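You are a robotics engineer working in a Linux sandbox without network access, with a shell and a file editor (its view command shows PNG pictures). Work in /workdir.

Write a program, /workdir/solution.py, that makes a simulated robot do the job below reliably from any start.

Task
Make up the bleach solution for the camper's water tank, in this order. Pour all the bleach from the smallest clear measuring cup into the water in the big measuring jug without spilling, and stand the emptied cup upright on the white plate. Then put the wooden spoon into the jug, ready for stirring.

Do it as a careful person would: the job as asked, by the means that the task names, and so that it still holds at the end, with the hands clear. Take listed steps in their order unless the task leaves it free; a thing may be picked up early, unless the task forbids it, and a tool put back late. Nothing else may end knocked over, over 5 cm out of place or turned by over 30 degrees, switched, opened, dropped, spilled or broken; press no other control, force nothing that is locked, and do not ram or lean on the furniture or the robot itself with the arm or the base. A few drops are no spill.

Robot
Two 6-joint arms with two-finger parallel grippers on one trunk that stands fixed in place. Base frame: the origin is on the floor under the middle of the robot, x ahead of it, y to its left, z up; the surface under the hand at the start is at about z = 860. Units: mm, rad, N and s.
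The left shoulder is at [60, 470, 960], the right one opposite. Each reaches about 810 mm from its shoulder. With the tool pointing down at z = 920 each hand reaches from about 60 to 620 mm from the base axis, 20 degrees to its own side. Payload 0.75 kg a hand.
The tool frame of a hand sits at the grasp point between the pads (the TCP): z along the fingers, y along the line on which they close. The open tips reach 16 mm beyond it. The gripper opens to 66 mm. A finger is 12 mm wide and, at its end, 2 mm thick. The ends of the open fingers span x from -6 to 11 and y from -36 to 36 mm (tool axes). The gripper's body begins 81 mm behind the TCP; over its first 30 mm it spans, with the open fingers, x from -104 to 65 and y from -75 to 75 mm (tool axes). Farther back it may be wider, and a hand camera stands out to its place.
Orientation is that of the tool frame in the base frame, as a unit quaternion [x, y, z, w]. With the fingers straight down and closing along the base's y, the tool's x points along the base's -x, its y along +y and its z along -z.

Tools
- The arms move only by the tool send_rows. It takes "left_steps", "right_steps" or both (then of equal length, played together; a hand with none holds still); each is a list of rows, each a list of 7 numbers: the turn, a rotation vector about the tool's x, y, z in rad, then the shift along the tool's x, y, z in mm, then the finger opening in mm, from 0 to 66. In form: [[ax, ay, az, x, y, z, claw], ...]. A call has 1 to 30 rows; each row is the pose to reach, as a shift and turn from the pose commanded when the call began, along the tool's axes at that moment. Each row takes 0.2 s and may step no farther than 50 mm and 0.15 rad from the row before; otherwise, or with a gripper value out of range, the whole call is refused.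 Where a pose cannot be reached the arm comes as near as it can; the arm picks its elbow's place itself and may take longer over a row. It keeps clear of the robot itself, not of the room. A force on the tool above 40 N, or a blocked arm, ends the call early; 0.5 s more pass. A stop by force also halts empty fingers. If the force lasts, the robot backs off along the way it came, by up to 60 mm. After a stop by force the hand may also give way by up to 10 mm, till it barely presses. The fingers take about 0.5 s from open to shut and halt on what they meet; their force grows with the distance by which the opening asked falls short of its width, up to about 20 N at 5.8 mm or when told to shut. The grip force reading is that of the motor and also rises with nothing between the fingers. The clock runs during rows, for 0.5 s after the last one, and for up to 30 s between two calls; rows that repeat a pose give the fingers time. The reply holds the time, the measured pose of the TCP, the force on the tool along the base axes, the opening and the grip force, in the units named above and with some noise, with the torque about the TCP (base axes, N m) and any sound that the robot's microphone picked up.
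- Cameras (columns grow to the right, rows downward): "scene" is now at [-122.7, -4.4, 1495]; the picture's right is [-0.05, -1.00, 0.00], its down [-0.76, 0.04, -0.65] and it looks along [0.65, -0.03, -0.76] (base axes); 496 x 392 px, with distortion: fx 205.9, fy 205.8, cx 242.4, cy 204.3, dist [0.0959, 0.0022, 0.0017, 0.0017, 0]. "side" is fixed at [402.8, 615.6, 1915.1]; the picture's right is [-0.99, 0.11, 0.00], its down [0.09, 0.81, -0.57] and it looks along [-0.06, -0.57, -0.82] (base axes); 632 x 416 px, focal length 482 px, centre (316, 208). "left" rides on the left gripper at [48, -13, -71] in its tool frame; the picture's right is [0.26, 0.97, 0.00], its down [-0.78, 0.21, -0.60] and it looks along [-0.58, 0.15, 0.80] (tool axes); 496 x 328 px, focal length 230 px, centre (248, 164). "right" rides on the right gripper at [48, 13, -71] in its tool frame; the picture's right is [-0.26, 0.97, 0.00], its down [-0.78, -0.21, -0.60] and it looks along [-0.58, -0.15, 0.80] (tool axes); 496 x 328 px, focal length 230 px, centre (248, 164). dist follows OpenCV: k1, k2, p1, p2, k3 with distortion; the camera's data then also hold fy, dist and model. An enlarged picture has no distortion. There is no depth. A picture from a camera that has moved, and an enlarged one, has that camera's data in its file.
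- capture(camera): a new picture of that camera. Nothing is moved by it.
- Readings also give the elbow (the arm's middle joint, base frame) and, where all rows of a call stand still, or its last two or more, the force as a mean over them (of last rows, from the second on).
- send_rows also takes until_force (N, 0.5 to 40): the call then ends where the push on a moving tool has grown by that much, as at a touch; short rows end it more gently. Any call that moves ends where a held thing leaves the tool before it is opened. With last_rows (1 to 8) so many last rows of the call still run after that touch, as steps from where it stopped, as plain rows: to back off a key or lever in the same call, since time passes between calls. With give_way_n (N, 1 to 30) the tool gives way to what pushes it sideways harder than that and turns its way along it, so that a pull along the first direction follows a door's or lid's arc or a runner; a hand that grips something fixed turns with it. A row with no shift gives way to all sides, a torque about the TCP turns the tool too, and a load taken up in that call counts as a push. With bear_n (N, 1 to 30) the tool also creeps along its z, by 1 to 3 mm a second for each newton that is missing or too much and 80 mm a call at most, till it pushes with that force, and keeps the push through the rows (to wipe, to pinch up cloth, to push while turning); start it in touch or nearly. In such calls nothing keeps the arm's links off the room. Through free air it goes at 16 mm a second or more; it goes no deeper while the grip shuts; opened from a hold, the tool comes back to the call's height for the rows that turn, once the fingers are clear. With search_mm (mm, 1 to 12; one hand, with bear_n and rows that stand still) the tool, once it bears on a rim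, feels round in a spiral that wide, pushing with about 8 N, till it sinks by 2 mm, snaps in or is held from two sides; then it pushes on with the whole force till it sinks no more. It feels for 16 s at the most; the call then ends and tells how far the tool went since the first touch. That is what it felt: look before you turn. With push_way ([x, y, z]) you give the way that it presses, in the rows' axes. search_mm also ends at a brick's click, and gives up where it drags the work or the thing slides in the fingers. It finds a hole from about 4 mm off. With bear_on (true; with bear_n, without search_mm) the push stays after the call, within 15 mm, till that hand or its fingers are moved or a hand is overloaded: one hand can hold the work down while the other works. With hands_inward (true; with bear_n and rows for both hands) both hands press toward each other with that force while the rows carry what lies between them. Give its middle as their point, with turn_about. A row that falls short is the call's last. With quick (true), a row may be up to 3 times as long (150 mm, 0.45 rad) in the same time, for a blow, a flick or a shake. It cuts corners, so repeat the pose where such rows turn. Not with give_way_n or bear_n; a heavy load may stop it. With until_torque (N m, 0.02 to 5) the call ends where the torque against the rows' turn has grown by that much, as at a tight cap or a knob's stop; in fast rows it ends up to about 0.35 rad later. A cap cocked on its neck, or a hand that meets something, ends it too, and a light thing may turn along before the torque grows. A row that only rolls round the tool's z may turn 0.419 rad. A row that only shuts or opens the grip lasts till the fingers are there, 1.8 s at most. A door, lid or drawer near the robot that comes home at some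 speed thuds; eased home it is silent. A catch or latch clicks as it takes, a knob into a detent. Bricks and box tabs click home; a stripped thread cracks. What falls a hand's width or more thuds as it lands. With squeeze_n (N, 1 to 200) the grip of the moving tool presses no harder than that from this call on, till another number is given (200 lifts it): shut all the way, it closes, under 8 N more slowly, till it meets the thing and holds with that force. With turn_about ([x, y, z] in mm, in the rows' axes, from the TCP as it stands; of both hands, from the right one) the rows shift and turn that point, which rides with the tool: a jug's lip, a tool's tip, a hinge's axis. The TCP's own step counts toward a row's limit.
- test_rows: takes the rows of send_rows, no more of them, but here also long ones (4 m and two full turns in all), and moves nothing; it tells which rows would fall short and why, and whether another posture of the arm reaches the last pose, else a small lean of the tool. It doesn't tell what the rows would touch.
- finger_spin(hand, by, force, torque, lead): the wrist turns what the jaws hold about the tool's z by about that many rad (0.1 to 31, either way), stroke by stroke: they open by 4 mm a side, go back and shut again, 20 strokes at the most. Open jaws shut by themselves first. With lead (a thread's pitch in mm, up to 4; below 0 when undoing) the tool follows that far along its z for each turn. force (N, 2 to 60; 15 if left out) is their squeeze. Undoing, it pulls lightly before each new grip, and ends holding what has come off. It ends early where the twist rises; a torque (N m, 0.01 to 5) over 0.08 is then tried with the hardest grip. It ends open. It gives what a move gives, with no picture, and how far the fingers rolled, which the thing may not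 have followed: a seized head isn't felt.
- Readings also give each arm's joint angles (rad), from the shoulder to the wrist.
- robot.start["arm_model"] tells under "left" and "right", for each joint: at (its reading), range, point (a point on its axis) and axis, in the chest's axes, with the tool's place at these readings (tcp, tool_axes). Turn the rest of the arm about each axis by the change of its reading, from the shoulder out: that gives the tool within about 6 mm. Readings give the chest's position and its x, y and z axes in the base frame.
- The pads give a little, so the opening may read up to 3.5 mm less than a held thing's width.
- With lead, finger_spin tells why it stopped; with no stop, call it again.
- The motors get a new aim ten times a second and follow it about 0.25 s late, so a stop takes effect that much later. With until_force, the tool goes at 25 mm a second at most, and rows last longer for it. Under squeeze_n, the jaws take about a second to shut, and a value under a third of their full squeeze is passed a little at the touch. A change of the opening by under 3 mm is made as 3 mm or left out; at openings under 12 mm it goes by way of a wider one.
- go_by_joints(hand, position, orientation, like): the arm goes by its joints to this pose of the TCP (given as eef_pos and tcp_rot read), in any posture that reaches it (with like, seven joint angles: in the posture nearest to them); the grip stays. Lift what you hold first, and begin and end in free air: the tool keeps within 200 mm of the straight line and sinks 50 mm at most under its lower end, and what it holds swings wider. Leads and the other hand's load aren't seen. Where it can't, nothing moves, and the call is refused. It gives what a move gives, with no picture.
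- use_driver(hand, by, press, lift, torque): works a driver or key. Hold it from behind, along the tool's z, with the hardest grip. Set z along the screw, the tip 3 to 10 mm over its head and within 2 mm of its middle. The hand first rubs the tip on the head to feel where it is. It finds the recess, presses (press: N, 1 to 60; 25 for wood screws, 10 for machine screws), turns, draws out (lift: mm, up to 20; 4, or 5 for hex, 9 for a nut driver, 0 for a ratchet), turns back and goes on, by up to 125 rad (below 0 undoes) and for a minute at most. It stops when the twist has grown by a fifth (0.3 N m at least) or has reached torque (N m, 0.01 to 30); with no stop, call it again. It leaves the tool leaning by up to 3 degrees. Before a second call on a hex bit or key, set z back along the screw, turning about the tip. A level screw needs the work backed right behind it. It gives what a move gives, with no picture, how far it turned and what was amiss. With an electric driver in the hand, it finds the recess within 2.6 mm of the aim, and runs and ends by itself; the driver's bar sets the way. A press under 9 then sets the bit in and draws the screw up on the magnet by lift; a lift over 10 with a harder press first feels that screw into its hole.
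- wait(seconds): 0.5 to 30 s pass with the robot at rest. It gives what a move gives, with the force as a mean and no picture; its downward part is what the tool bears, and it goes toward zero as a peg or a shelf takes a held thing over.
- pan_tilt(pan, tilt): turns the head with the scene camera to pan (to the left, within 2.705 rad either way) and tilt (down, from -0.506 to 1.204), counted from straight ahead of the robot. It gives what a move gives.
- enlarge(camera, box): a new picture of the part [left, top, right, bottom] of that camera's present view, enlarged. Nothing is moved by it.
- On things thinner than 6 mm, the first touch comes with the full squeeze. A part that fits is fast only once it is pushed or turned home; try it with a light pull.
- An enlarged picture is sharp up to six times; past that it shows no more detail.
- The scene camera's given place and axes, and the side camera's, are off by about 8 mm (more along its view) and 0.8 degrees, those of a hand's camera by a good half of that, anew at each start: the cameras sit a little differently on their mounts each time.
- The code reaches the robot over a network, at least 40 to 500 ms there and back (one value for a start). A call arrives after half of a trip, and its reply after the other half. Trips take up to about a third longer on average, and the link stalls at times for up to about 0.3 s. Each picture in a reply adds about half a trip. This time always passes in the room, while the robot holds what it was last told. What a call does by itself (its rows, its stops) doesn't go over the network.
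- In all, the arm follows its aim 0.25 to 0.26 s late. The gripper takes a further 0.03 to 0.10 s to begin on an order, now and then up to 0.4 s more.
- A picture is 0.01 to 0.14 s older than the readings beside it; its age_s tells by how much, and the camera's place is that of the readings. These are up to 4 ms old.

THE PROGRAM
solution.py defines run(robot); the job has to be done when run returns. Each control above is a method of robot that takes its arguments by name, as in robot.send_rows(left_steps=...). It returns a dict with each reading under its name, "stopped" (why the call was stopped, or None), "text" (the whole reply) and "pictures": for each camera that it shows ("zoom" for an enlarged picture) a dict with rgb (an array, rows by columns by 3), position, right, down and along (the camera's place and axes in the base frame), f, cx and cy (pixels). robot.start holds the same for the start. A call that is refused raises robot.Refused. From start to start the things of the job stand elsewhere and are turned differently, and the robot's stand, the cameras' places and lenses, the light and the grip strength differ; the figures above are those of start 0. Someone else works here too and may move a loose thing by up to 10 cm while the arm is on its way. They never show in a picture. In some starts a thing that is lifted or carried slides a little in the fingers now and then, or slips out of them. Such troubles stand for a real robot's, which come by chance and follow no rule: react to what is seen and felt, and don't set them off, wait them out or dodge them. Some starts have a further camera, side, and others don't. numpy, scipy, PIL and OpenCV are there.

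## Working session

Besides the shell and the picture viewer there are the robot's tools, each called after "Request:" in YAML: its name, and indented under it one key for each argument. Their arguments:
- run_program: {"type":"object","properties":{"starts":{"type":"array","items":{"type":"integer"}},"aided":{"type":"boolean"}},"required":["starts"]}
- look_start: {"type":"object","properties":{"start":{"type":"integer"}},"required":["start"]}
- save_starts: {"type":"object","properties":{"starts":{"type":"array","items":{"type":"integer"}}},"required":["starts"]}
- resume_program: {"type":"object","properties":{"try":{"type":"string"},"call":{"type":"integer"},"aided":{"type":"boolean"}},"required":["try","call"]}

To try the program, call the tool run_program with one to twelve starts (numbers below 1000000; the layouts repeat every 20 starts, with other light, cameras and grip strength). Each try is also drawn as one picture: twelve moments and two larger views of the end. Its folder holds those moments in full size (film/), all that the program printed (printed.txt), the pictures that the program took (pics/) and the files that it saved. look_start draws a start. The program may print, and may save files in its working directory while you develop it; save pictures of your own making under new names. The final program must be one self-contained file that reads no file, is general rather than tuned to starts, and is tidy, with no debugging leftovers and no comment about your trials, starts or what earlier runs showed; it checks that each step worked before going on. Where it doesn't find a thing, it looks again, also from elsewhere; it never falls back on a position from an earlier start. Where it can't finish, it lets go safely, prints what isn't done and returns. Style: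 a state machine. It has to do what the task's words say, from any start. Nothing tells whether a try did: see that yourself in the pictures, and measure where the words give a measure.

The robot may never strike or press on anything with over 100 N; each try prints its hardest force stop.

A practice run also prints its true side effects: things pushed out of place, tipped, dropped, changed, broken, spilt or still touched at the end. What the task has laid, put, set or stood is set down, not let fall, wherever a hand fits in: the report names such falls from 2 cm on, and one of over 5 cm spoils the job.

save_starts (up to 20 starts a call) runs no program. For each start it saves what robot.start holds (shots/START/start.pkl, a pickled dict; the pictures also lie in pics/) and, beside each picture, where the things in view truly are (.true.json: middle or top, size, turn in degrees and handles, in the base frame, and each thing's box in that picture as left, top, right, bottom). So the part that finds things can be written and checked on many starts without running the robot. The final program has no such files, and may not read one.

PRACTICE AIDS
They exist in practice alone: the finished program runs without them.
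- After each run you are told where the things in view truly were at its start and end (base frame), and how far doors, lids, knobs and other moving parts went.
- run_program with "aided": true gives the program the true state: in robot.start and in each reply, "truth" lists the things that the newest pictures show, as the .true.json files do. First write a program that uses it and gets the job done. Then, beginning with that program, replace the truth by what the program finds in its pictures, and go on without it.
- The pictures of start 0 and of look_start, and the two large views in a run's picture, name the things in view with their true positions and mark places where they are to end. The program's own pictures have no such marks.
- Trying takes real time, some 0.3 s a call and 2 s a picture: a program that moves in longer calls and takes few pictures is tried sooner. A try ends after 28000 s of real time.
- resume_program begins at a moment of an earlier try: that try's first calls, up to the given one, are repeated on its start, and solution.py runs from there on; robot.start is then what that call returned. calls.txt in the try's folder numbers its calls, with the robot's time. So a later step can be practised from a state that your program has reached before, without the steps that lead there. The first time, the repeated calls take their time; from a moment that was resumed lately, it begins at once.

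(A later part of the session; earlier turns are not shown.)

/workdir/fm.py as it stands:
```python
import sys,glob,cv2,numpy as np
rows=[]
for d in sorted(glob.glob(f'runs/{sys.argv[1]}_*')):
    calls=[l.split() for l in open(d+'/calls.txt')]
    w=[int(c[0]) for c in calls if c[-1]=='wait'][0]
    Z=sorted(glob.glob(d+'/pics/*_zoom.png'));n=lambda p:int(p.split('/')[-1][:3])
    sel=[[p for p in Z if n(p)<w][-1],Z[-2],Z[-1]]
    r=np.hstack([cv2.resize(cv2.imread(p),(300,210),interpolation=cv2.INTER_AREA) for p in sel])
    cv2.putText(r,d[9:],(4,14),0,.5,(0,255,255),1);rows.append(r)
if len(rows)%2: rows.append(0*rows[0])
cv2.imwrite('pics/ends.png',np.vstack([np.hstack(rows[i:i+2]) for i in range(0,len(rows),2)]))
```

View /workdir/pics/ends.png

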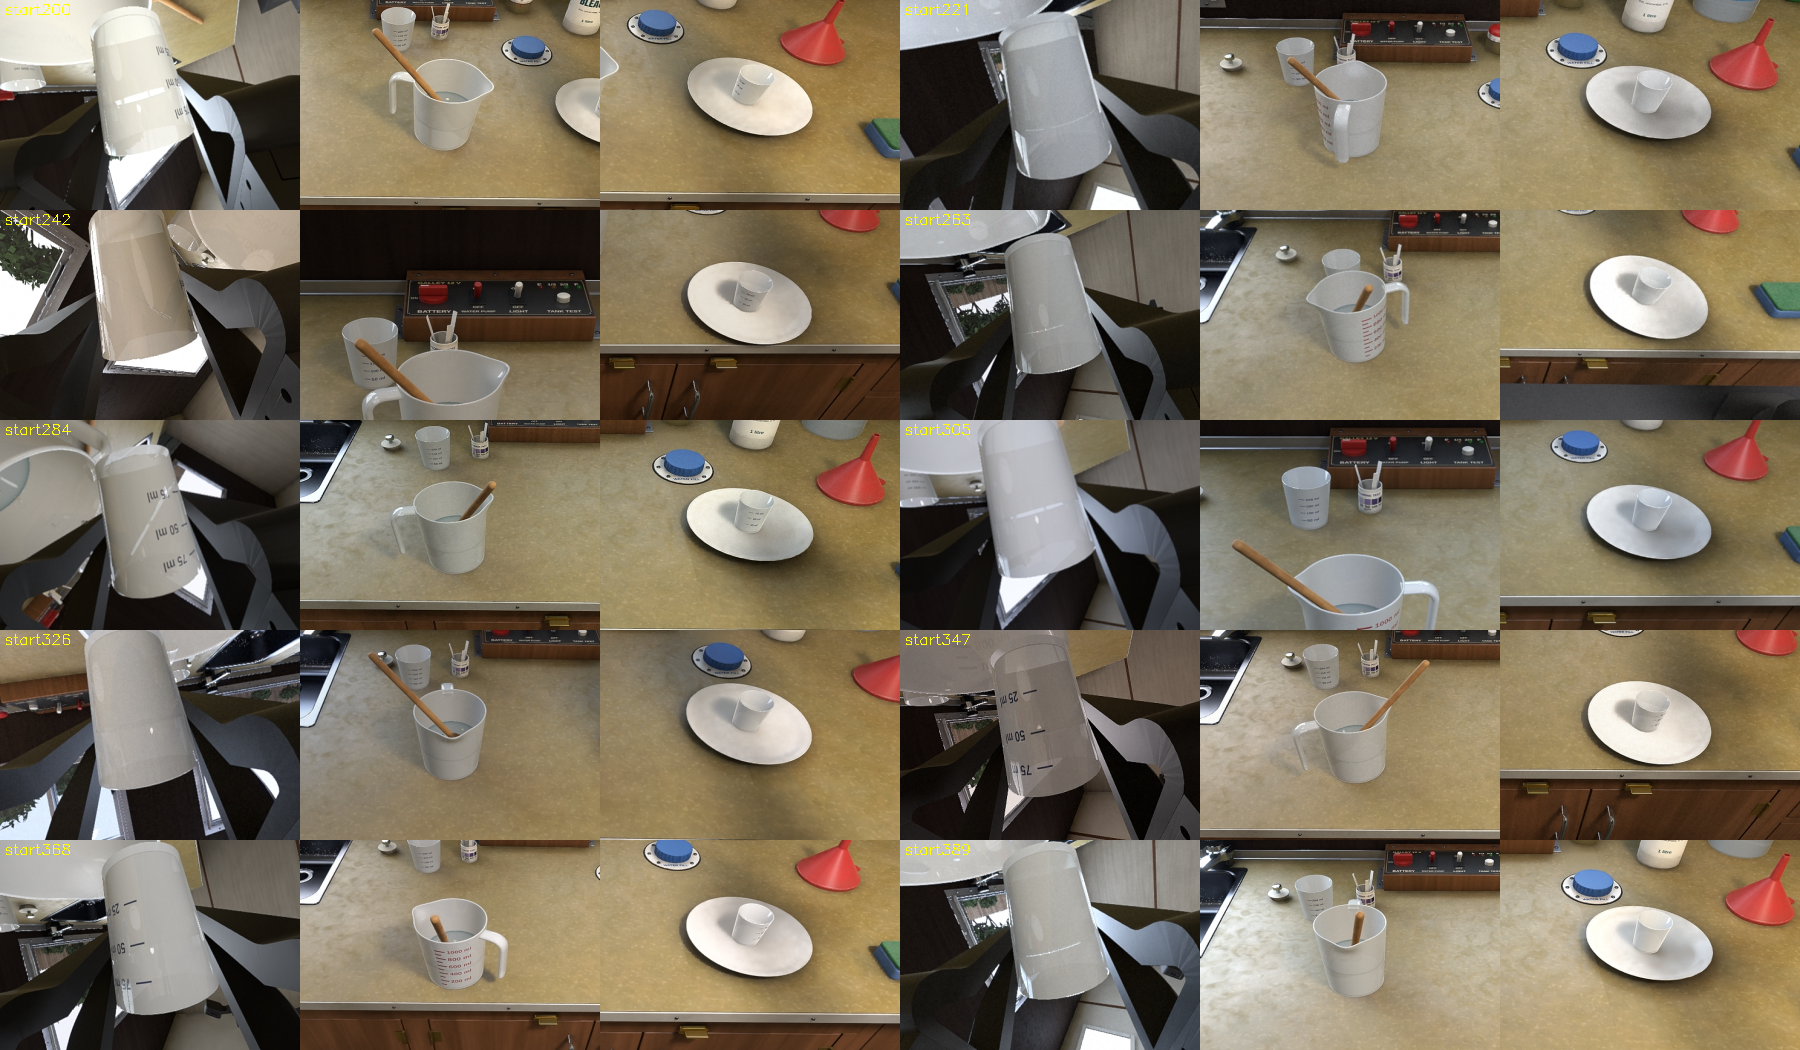

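Request:
run_program:
  starts: [410,431,452,473,494,515,536,557,578,599]
  aided: false

```text
start 410: the program ran to its end; ended at 134 s after 79 calls; force stops 0; side effects: none; picture: runs/022_start410/film.png
truly, at the start (base frame, mm): small measuring cup middle [559.0, -24.0, 891.0], turned 4.0 degrees; measuring jug middle [565.0, 100.0, 932.0], turned 0.0 degrees; side plate middle [530.0, -259.0, 870.0], turned -4.0 degrees; wooden spoon middle [450.0, 325.0, 868.0], turned 82.0 degrees; sponge middle [430.0, -600.0, 876.0]; tank cupboard door turn button middle [347.0, -256.0, 777.0], turned to 0.0 degrees (shut 0.0, open 90.0)
truly, at the end (base frame, mm): small measuring cup middle [530.0, -258.0, 897.0], turned -54.0 degrees; measuring jug middle [565.0, 100.0, 932.0], turned 0.0 degrees; side plate middle [530.0, -259.0, 870.0], turned -4.0 degrees; wooden spoon middle [512.0, 116.0, 989.0], turned -37.0 degrees; sponge middle [430.0, -600.0, 876.0]; inner sink cupboard door turn button middle [347.0, 429.0, 777.0], turned to 0.0 degrees (shut 0.0, open 90.0); outer sink cupboard door turn button middle [347.0, 601.0, 777.0], turned to 0.0 degrees (shut 0.0, open 90.0)
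truly, parts that move: tank cupboard door turn button turns from 0 (shut) to 90 (open) degrees: 0 at the start, 0 to 0 on the way, 0 at the end; inner sink cupboard door turn button turns from 0 (shut) to 90 (open) degrees: 0 at the start, 0 to 0 on the way, 0 at the end; outer sink cupboard door turn button turns from 0 (shut) to 90 (open) degrees: 0 at the start, 0 to 0 on the way, 0 at the end; pump cupboard door turn button turns from 0 (shut) to 90 (open) degrees: 0 at the start, 0 to 0 on the way, 0 at the end; light switch turns from 0 (shut) to 50 (open) degrees: -0 at the start, -0 to -0 on the way, -0 at the end; tank test button slides from 0 (shut) to 4 (open) mm: -0 at the start, -0 to -0 on the way, -0 at the end; water pump switch turns from 0 (shut) to 50 (open) degrees: -0 at the start, -0 to -0 on the way, -0 at the end; battery switch turns from 0 (shut) to 90 (open) degrees: 90 at the start, 90 to 90 on the way, 90 at the end
Done: the bleach is in the jug, the cup is on the plate and the spoon is in the jug.

start 431: the program ran to its end; ended at 147 s after 77 calls; force stops 0; side effects: none; picture: runs/022_start431/film.png
truly, at the start (base frame, mm): small measuring cup middle [520.0, -84.0, 891.0], turned 123.0 degrees; measuring jug middle [448.0, 63.0, 932.0], turned 179.0 degrees; side plate middle [495.0, -400.0, 870.0], turned -154.0 degrees; wooden spoon middle [458.0, 278.0, 868.0], turned 20.0 degrees; outer sink cupboard door turn button middle [347.0, 501.0, 777.0], turned to 0.0 degrees (shut 0.0, open 90.0); sponge middle [430.0, -700.0, 876.0]; tank cupboard door turn button middle [347.0, -356.0, 777.0], turned to 0.0 degrees (shut 0.0, open 90.0); inner sink cupboard door turn button middle [347.0,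 329.0, 777.0], turned to 0.0 degrees (shut 0.0, open 90.0)
truly, at the end (base frame, mm): small measuring cup middle [497.0, -402.0, 897.0], turned 80.0 degrees; measuring jug middle [448.0, 63.0, 932.0], turned 179.0 degrees; side plate middle [495.0, -400.0, 870.0], turned -154.0 degrees; wooden spoon middle [448.0, 28.0, 989.0], turned 69.0 degrees; sponge middle [430.0, -700.0, 876.0]; outer sink cupboard door turn button middle [347.0, 501.0, 777.0], turned to 0.0 degrees (shut 0.0, open 90.0); tank cupboard door turn button middle [347.0, -356.0, 777.0], turned to 0.0 degrees (shut 0.0, open 90.0); inner sink cupboard door turn button middle [347.0, 329.0, 777.0], turned to 0.0 degrees (shut 0.0, open 90.0)
truly, parts that move: outer sink cupboard door turn button turns from 0 (shut) to 90 (open) degrees: 0 at the start, 0 to 0 on the way, 0 at the end; tank cupboard door turn button turns from 0 (shut) to 90 (open) degrees: 0 at the start, 0 to 0 on the way, 0 at the end; inner sink cupboard door turn button turns from 0 (shut) to 90 (open) degrees: 0 at the start, 0 to 0 on the way, 0 at the end; pump cupboard door turn button turns from 0 (shut) to 90 (open) degrees: 0 at the start, 0 to 0 on the way, 0 at the end; water pump switch turns from 0 (shut) to 50 (open) degrees: -0 at the start, -0 to -0 on the way, -0 at the end; light switch turns from 0 (shut) to 50 (open) degrees: -0 at the start, -0 to -0 on the way, -0 at the end; battery switch turns from 0 (shut) to 90 (open) degrees: 90 at the start, 90 to 90 on the way, 90 at the end; tank test button slides from 0 (shut) to 4 (open) mm: -0 at the start, -0 to -0 on the way, -0 at the end
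Done: the bleach is in the jug, the cup is on the plate and the spoon is in the jug.

start 452: the program ran to its end; ended at 207 s after 95 calls; force stops 0; side effects: none; picture: runs/022_start452/film.png
truly, at the start (base frame, mm): small measuring cup middle [446.0, -179.0, 891.0], turned 137.0 degrees; measuring jug middle [442.0, 19.0, 932.0], turned -136.0 degrees; side plate middle [433.0, -391.0, 870.0], turned 176.0 degrees; wooden spoon middle [434.0, 204.0, 868.0], turned 5.0 degrees; sponge middle [380.0, -600.0, 876.0]; inner sink cupboard door turn button middle [297.0, 429.0, 777.0], turned to 0.0 degrees (shut 0.0, open 90.0); outer sink cupboard door turn button middle [297.0, 601.0, 777.0], turned to 0.0 degrees (shut 0.0, open 90.0); tank cupboard door turn button middle [297.0, -256.0, 777.0], turned to 0.0 degrees (shut 0.0, open 90.0); funnel middle [640.0, -580.0, 922.0], turned -70.0 degrees
truly, at the end (base frame, mm): small measuring cup middle [434.0, -389.0, 897.0], turned 162.0 degrees; measuring jug middle [442.0, 19.0, 932.0], turned -136.0 degrees; side plate middle [433.0, -391.0, 870.0], turned 176.0 degrees; wooden spoon middle [438.0, 66.0, 989.0], turned -71.0 degrees; sponge middle [380.0, -600.0, 876.0]; inner sink cupboard door turn button middle [297.0, 429.0, 777.0], turned to 0.0 degrees (shut 0.0, open 90.0); outer sink cupboard door turn button middle [297.0, 601.0, 777.0], turned to 0.0 degrees (shut 0.0, open 90.0); funnel middle [640.0, -580.0, 922.0], turned -70.0 degrees
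truly, parts that move: inner sink cupboard door turn button turns from 0 (shut) to 90 (open) degrees: 0 at the start, 0 to 0 on the way, 0 at the end; outer sink cupboard door turn button turns from 0 (shut) to 90 (open) degrees: 0 at the start, 0 to 0 on the way, 0 at the end; tank cupboard door turn button turns from 0 (shut) to 90 (open) degrees: 0 at the start, 0 to 0 on the way, 0 at the end; pump cupboard door turn button turns from 0 (shut) to 90 (open) degrees: 0 at the start, 0 to 0 on the way, 0 at the end; tank test button slides from 0 (shut) to 4 (open) mm: -0 at the start, -0 to -0 on the way, -0 at the end; light switch turns from 0 (shut) to 50 (open) degrees: -0 at the start, -0 to -0 on the way, -0 at the end
Setback in take_spoon: the spoon has moved.
Done: the bleach is in the jug, the cup is on the plate and the spoon is in the jug.

start 473: the program ran to its end; ended at 131 s after 78 calls; force stops 0; side effects: none; picture: runs/022_start473/film.png
truly, at the start (base frame, mm): small measuring cup middle [524.0, -196.0, 891.0], turned -99.0 degrees; measuring jug middle [477.0, -71.0, 932.0], turned -9.0 degrees; side plate middle [433.0, -408.0, 870.0], turned 82.0 degrees; wooden spoon middle [389.0, 178.0, 868.0], turned 73.0 degrees; inner sink cupboard door turn button middle [297.0, 429.0, 777.0], turned to 0.0 degrees (shut 0.0, open 90.0); outer sink cupboard door turn button middle [297.0, 601.0, 777.0], turned to 0.0 degrees (shut 0.0, open 90.0); tank cupboard door turn button middle [296.0, -256.0, 777.0], turned to 0.0 degrees (shut 0.0, open 90.0)
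truly, at the end (base frame, mm): small measuring cup middle [434.0, -408.0, 897.0], turned -137.0 degrees; measuring jug middle [477.0, -71.0, 932.0], turned -9.0 degrees; side plate middle [433.0, -408.0, 870.0], turned 82.0 degrees; wooden spoon middle [481.0, -34.0, 988.0], turned -121.0 degrees; sponge middle [380.0, -600.0, 876.0]; inner sink cupboard door turn button middle [297.0, 429.0, 777.0], turned to 0.0 degrees (shut 0.0, open 90.0); outer sink cupboard door turn button middle [297.0, 601.0, 777.0], turned to 0.0 degrees (shut 0.0, open 90.0)
truly, parts that move: inner sink cupboard door turn button turns from 0 (shut) to 90 (open) degrees: 0 at the start, 0 to 0 on the way, 0 at the end; outer sink cupboard door turn button turns from 0 (shut) to 90 (open) degrees: 0 at the start, 0 to 0 on the way, 0 at the end; tank cupboard door turn button turns from 0 (shut) to 90 (open) degrees: 0 at the start, 0 to 0 on the way, 0 at the end; pump cupboard door turn button turns from 0 (shut) to 90 (open) degrees: 0 at the start, 0 to 0 on the way, 0 at the end; tank test button slides from 0 (shut) to 4 (open) mm: -0 at the start, -0 to -0 on the way, -0 at the end; light switch turns from 0 (shut) to 50 (open) degrees: -0 at the start, -0 to -0 on the way, -0 at the end; water pump switch turns from 0 (shut) to 50 (open) degrees: -0 at the start, -0 to -0 on the way, -0 at the end; battery switch turns from 0 (shut) to 90 (open) degrees: 90 at the start, 90 to 90 on the way, 90 at the end
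Done: the bleach is in the jug, the cup is on the plate and the spoon is in the jug.

start 494: the program ran to its end; ended at 158 s after 74 calls; force stops 0; side effects: none; picture: runs/022_start494/film.png
truly, at the start (base frame, mm): small measuring cup middle [418.0, -25.0, 891.0], turned 87.0 degrees; measuring jug middle [544.0, 119.0, 932.0], turned -17.0 degrees; side plate middle [477.0, -299.0, 870.0], turned -173.0 degrees; wooden spoon middle [420.0, 371.0, 868.0], turned -88.0 degrees; sponge middle [480.0, -550.0, 876.0]; inner sink cupboard door turn button middle [397.0, 479.0, 777.0], turned to 0.0 degrees (shut 0.0, open 90.0); outer sink cupboard door turn button middle [397.0, 651.0, 777.0], turned to 0.0 degrees (shut 0.0, open 90.0)
truly, at the end (base frame, mm): small measuring cup middle [479.0, -298.0, 897.0], turned 108.0 degrees; measuring jug middle [544.0, 119.0, 932.0], turned -17.0 degrees; side plate middle [477.0, -299.0, 870.0], turned -173.0 degrees; wooden spoon middle [500.0, 155.0, 993.0], turned -35.0 degrees; sponge middle [480.0, -550.0, 876.0]; inner sink cupboard door turn button middle [397.0, 479.0, 777.0], turned to 0.0 degrees (shut 0.0, open 90.0)
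truly, parts that move: inner sink cupboard door turn button turns from 0 (shut) to 90 (open) degrees: 0 at the start, 0 to 0 on the way, 0 at the end; outer sink cupboard door turn button turns from 0 (shut) to 90 (open) degrees: 0 at the start, 0 to 0 on the way, 0 at the end; pump cupboard door turn button turns from 0 (shut) to 90 (open) degrees: 0 at the start, 0 to 0 on the way, 0 at the end; tank cupboard door turn button turns from 0 (shut) to 90 (open) degrees: 0 at the start, 0 to 0 on the way, 0 at the end; inner sink cupboard door turns from 0 (shut) to 110 (open) degrees: 0 at the start, 0 to 0 on the way, 0 at the end
Done: the bleach is in the jug, the cup is on the plate and the spoon is in the jug.

start 515: the program ran to its end; ended at 176 s after 98 calls; force stops 0; side effects: none; picture: runs/022_start515/film.png
truly, at the start (base frame, mm): small measuring cup middle [497.0, -206.0, 891.0], turned -1.0 degrees; measuring jug middle [538.0, -58.0, 932.0], turned -53.0 degrees; side plate middle [499.0, -359.0, 870.0], turned -97.0 degrees; wooden spoon middle [477.0, 170.0, 868.0], turned -167.0 degrees; inner sink cupboard door turn button middle [347.0, 429.0, 777.0], turned to 0.0 degrees (shut 0.0, open 90.0); outer sink cupboard door turn button middle [347.0, 601.0, 777.0], turned to 0.0 degrees (shut 0.0, open 90.0); tank cupboard door turn button middle [346.0, -256.0, 777.0], turned to 0.0 degrees (shut 0.0, open 90.0)
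truly, at the end (base frame, mm): small measuring cup middle [503.0, -359.0, 897.0], turned -23.0 degrees; measuring jug middle [538.0, -58.0, 932.0], turned -53.0 degrees; side plate middle [499.0, -359.0, 870.0], turned -97.0 degrees; wooden spoon middle [496.0, -19.0, 988.0], turned -26.0 degrees; sponge middle [430.0, -600.0, 876.0]; inner sink cupboard door turn button middle [347.0, 429.0, 777.0], turned to 0.0 degrees (shut 0.0, open 90.0); outer sink cupboard door turn button middle [347.0, 601.0, 777.0], turned to 0.0 degrees (shut 0.0, open 90.0)
truly, parts that move: inner sink cupboard door turn button turns from 0 (shut) to 90 (open) degrees: 0 at the start, 0 to 0 on the way, 0 at the end; outer sink cupboard door turn button turns from 0 (shut) to 90 (open) degrees: 0 at the start, 0 to 0 on the way, 0 at the end; tank cupboard door turn button turns from 0 (shut) to 90 (open) degrees: 0 at the start, 0 to 0 on the way, 0 at the end; pump cupboard door turn button turns from 0 (shut) to 90 (open) degrees: 0 at the start, 0 to 0 on the way, 0 at the end; water pump switch turns from 0 (shut) to 50 (open) degrees: -0 at the start, -0 to -0 on the way, -0 at the end; light switch turns from 0 (shut) to 50 (open) degrees: -0 at the start, -0 to -0 on the way, -0 at the end
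Done: the bleach is in the jug, the cup is on the plate and the spoon is in the jug.

start 536: the program ran to its end; ended at 156 s after 80 calls; force stops 0; side effects: none; picture: runs/022_start536/film.png
truly, at the start (base frame, mm): small measuring cup middle [484.0, -94.0, 891.0], turned 59.0 degrees; measuring jug middle [536.0, 53.0, 932.0], turned -160.0 degrees; side plate middle [462.0, -374.0, 870.0], turned 150.0 degrees; wooden spoon middle [453.0, 307.0, 868.0], turned -81.0 degrees; outer sink cupboard door turn button middle [347.0, 501.0, 777.0], turned to 0.0 degrees (shut 0.0, open 90.0); sponge middle [430.0, -700.0, 876.0]; tank cupboard door turn button middle [347.0, -356.0, 777.0], turned to 0.0 degrees (shut 0.0, open 90.0); inner sink cupboard door turn button middle [347.0, 329.0, 777.0], turned to 0.0 degrees (shut 0.0, open 90.0)
truly, at the end (base frame, mm): small measuring cup middle [464.0, -374.0, 897.0], turned 88.0 degrees; measuring jug middle [536.0, 53.0, 932.0], turned -160.0 degrees; side plate middle [462.0, -374.0, 870.0], turned 150.0 degrees; wooden spoon middle [521.0, 90.0, 994.0], turned -36.0 degrees; sponge middle [430.0, -700.0, 876.0]; outer sink cupboard door turn button middle [347.0, 501.0, 777.0], turned to 0.0 degrees (shut 0.0, open 90.0); tank cupboard door turn button middle [347.0, -356.0, 777.0], turned to 0.0 degrees (shut 0.0, open 90.0); inner sink cupboard door turn button middle [347.0, 329.0, 777.0], turned to 0.0 degrees (shut 0.0, open 90.0)
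truly, parts that move: outer sink cupboard door turn button turns from 0 (shut) to 90 (open) degrees: 0 at the start, 0 to 0 on the way, 0 at the end; tank cupboard door turn button turns from 0 (shut) to 90 (open) degrees: 0 at the start, 0 to 0 on the way, 0 at the end; inner sink cupboard door turn button turns from 0 (shut) to 90 (open) degrees: 0 at the start, 0 to 0 on the way, 0 at the end; pump cupboard door turn button turns from 0 (shut) to 90 (open) degrees: 0 at the start, 0 to 0 on the way, 0 at the end; water pump switch turns from 0 (shut) to 50 (open) degrees: -0 at the start, -0 to -0 on the way, -0 at the end; battery switch turns from 0 (shut) to 90 (open) degrees: 90 at the start, 90 to 90 on the way, 90 at the end
Done: the bleach is in the jug, the cup is on the plate and the spoon is in the jug.

start 557: the program ran to its end; ended at 170 s after 95 calls; force stops 0; side effects: none; picture: runs/022_start557/film.png
truly, at the start (base frame, mm): small measuring cup middle [579.0, -156.0, 891.0], turned 56.0 degrees; measuring jug middle [552.0, -24.0, 932.0], turned -170.0 degrees; side plate middle [503.0, -377.0, 870.0], turned -137.0 degrees; wooden spoon middle [532.0, 206.0, 868.0], turned 118.0 degrees; sponge middle [480.0, -600.0, 876.0]; inner sink cupboard door turn button middle [397.0, 429.0, 777.0], turned to 0.0 degrees (shut 0.0, open 90.0); outer sink cupboard door turn button middle [397.0, 601.0, 777.0], turned to 0.0 degrees (shut 0.0, open 90.0); tank cupboard door turn button middle [397.0, -256.0, 777.0], turned to 0.0 degrees (shut 0.0, open 90.0)
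truly, at the end (base frame, mm): small measuring cup middle [506.0, -375.0, 897.0], turned -15.0 degrees; measuring jug middle [552.0, -24.0, 932.0], turned -170.0 degrees; side plate middle [503.0, -377.0, 870.0], turned -137.0 degrees; wooden spoon middle [544.0, 11.0, 988.0], turned -57.0 degrees; sponge middle [480.0, -600.0, 876.0]; inner sink cupboard door turn button middle [397.0, 429.0, 777.0], turned to 0.0 degrees (shut 0.0, open 90.0); outer sink cupboard door turn button middle [397.0, 601.0, 777.0], turned to 0.0 degrees (shut 0.0, open 90.0)
truly, parts that move: inner sink cupboard door turn button turns from 0 (shut) to 90 (open) degrees: 0 at the start, 0 to 0 on the way, 0 at the end; outer sink cupboard door turn button turns from 0 (shut) to 90 (open) degrees: 0 at the start, 0 to 0 on the way, 0 at the end; tank cupboard door turn button turns from 0 (shut) to 90 (open) degrees: 0 at the start, 0 to 0 on the way, 0 at the end; pump cupboard door turn button turns from 0 (shut) to 90 (open) degrees: 0 at the start, 0 to 0 on the way, 0 at the end; tank test button slides from 0 (shut) to 4 (open) mm: -0 at the start, -0 to -0 on the way, -0 at the end; light switch turns from 0 (shut) to 50 (open) degrees: -0 at the start, -0 to -0 on the way, -0 at the end; water pump switch turns from 0 (shut) to 50 (open) degrees: -0 at the start, -0 to -0 on the way, -0 at the end; battery switch turns from 0 (shut) to 90 (open) degrees: 90 at the start, 90 to 90 on the way, 90 at the end
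Done: the bleach is in the jug, the cup is on the plate and the spoon is in the jug.

start 578: the program ran to its end; ended at 144 s after 78 calls; force stops 0; side effects: none; picture: runs/022_start578/film.png
truly, at the start (base frame, mm): small measuring cup middle [477.0, -124.0, 891.0], turned 169.0 degrees; measuring jug middle [453.0, 51.0, 932.0], turned -74.0 degrees; side plate middle [426.0, -307.0, 870.0], turned 173.0 degrees; wooden spoon middle [522.0, 277.0, 868.0], turned -14.0 degrees; sponge middle [430.0, -550.0, 876.0]; inner sink cupboard door turn button middle [347.0, 479.0, 777.0], turned to 0.0 degrees (shut 0.0, open 90.0); outer sink cupboard door turn button middle [347.0, 651.0, 777.0], turned to 0.0 degrees (shut 0.0, open 90.0)
truly, at the end (base frame, mm): small measuring cup middle [426.0, -306.0, 897.0], turned 173.0 degrees; measuring jug middle [453.0, 51.0, 932.0], turned -74.0 degrees; side plate middle [426.0, -307.0, 870.0], turned 173.0 degrees; wooden spoon middle [422.0, 94.0, 988.0], turned -41.0 degrees; sponge middle [430.0, -550.0, 876.0]; inner sink cupboard door turn button middle [347.0, 479.0, 777.0], turned to 0.0 degrees (shut 0.0, open 90.0); outer sink cupboard door turn button middle [347.0, 651.0, 777.0], turned to 0.0 degrees (shut 0.0, open 90.0)
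truly, parts that move: inner sink cupboard door turn button turns from 0 (shut) to 90 (open) degrees: 0 at the start, 0 to 0 on the way, 0 at the end; outer sink cupboard door turn button turns from 0 (shut) to 90 (open) degrees: 0 at the start, 0 to 0 on the way, 0 at the end; tank cupboard door turn button turns from 0 (shut) to 90 (open) degrees: 0 at the start, 0 to 0 on the way, 0 at the end; pump cupboard door turn button turns from 0 (shut) to 90 (open) degrees: 0 at the start, 0 to 0 on the way, 0 at the end
Done: the bleach is in the jug, the cup is on the plate and the spoon is in the jug.

start 599: the program ran to its end; ended at 261 s after 134 calls; force stops 0; side effects: none; picture: runs/022_start599/film.png
truly, at the start (base frame, mm): small measuring cup middle [366.0, -33.0, 891.0], turned -2.0 degrees; measuring jug middle [517.0, -21.0, 932.0], turned -9.0 degrees; side plate middle [397.0, -284.0, 870.0], turned -80.0 degrees; wooden spoon middle [409.0, 156.0, 868.0], turned 180.0 degrees; sponge middle [380.0, -550.0, 876.0]; inner sink cupboard door turn button middle [297.0, 479.0, 777.0], turned to 0.0 degrees (shut 0.0, open 90.0); outer sink cupboard door turn button middle [297.0, 651.0, 777.0], turned to 0.0 degrees (shut 0.0, open 90.0); funnel middle [640.0, -530.0, 922.0], turned -70.0 degrees
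truly, at the end (base frame, mm): small measuring cup middle [399.0, -283.0, 897.0], turned 22.0 degrees; measuring jug middle [517.0, -21.0, 932.0], turned -9.0 degrees; side plate middle [397.0, -284.0, 870.0], turned -80.0 degrees; wooden spoon middle [473.0, 11.0, 993.0], turned -34.0 degrees; sponge middle [380.0, -550.0, 876.0]; inner sink cupboard door turn button middle [297.0, 479.0, 777.0], turned to 0.0 degrees (shut 0.0, open 90.0); outer sink cupboard door turn button middle [297.0, 651.0, 777.0], turned to 0.0 degrees (shut 0.0, open 90.0); funnel middle [640.0, -530.0, 922.0], turned -70.0 degrees
truly, parts that move: inner sink cupboard door turn button turns from 0 (shut) to 90 (open) degrees: 0 at the start, 0 to 0 on the way, 0 at the end; outer sink cupboard door turn button turns from 0 (shut) to 90 (open) degrees: 0 at the start, 0 to 0 on the way, 0 at the end; pump cupboard door turn button turns from 0 (shut) to 90 (open) degrees: 0 at the start, 0 to 0 on the way, 0 at the end; tank cupboard door turn button turns from 0 (shut) to 90 (open) degrees: 0 at the start, 0 to 0 on the way, 0 at the end; light switch turns from 0 (shut) to 50 (open) degrees: -0 at the start, -0 to -0 on the way, -0 at the end; water pump switch turns from 0 (shut) to 50 (open) degrees: -0 at the start, -0 to -0 on the way, -0 at the end; battery switch turns from 0 (shut) to 90 (open) degrees: 90 at the start, 90 to 90 on the way, 90 at the end; tank test button slides from 0 (shut) to 4 (open) mm: -0 at the start, -0 to -0 on the way, -0 at the end
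Setback in dip_spoon: the left arm was stopped: stopped in row 8 (left hand): the held thing left the tool; the commanded pose is now the measured one.
Setback in dip_spoon: the left arm was stopped: stopped in row 6 (left hand): the held thing left the tool; the commanded pose is now the measured one.
Done: the bleach is in the jug, the cup is on the plate and the spoon is in the jug.
```

```bash
cd /workdir && python fm.py 022 && grep -c "" runs/02[12]_*/printed.txt >/dev/null; grep -H "Setback" runs/02[12]_*/printed.txt | cut -c1-130; md5sum solution.py runs/021_start200/solution.py runs/022_start599/solution.py
```

```text
runs/021_start242/printed.txt:Setback in take_spoon: the spoon has moved.
runs/021_start284/printed.txt:Setback in take_spoon: the spoon has moved.
runs/021_start284/printed.txt:Setback in dip_spoon: the left arm was stopped: stopped in row 9 (left hand): the held thing left th
runs/021_start347/printed.txt:Setback in take_spoon: the spoon has moved.
runs/021_start368/printed.txt:Setback in take_spoon: the spoon has moved.
runs/022_start452/printed.txt:Setback in take_spoon: the spoon has moved.
runs/022_start599/printed.txt:Setback in dip_spoon: the left arm was stopped: stopped in row 8 (left hand): the held thing left th
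runs/022_start599/printed.txt:Setback in dip_spoon: the left arm was stopped: stopped in row 6 (left hand): the held thing left th
1856799c884ef3dd9406b2e7f9439ca8  solution.py
1856799c884ef3dd9406b2e7f9439ca8  runs/021_start200/solution.py
1856799c884ef3dd9406b2e7f9439ca8  runs/022_start599/solution.py
```

View /workdir/pics/ends.png

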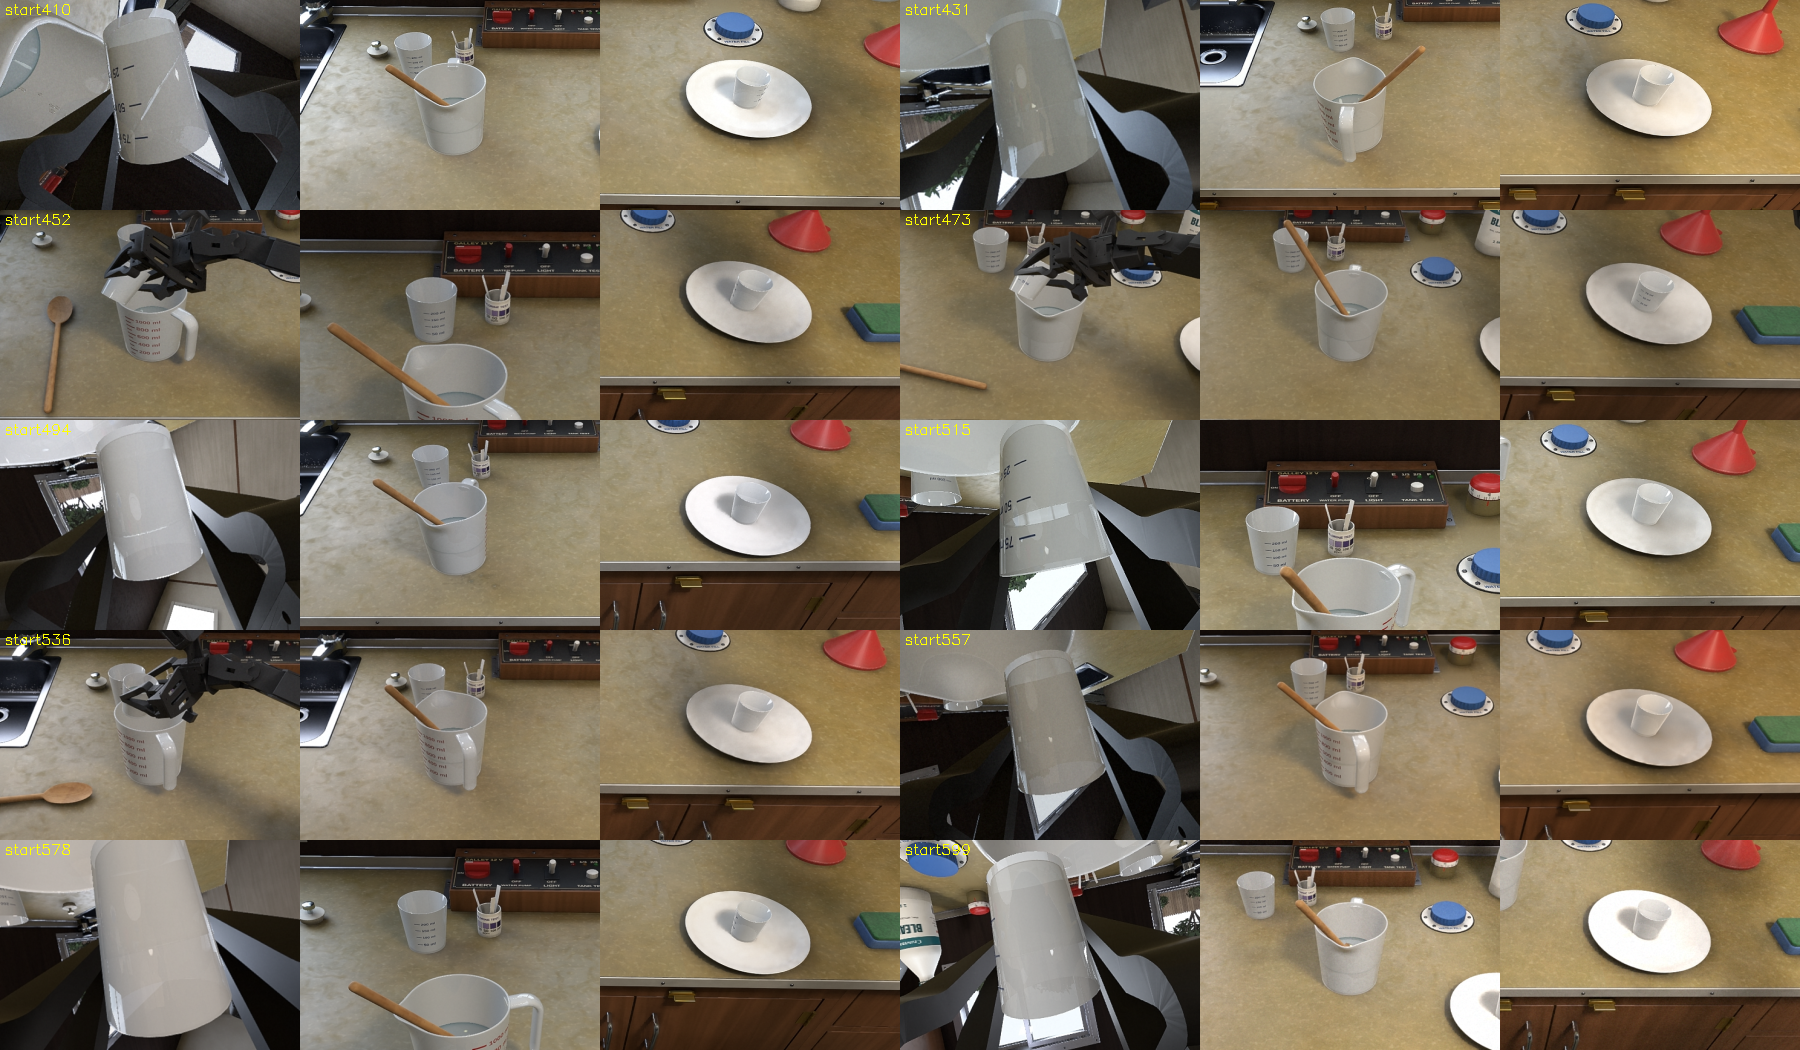

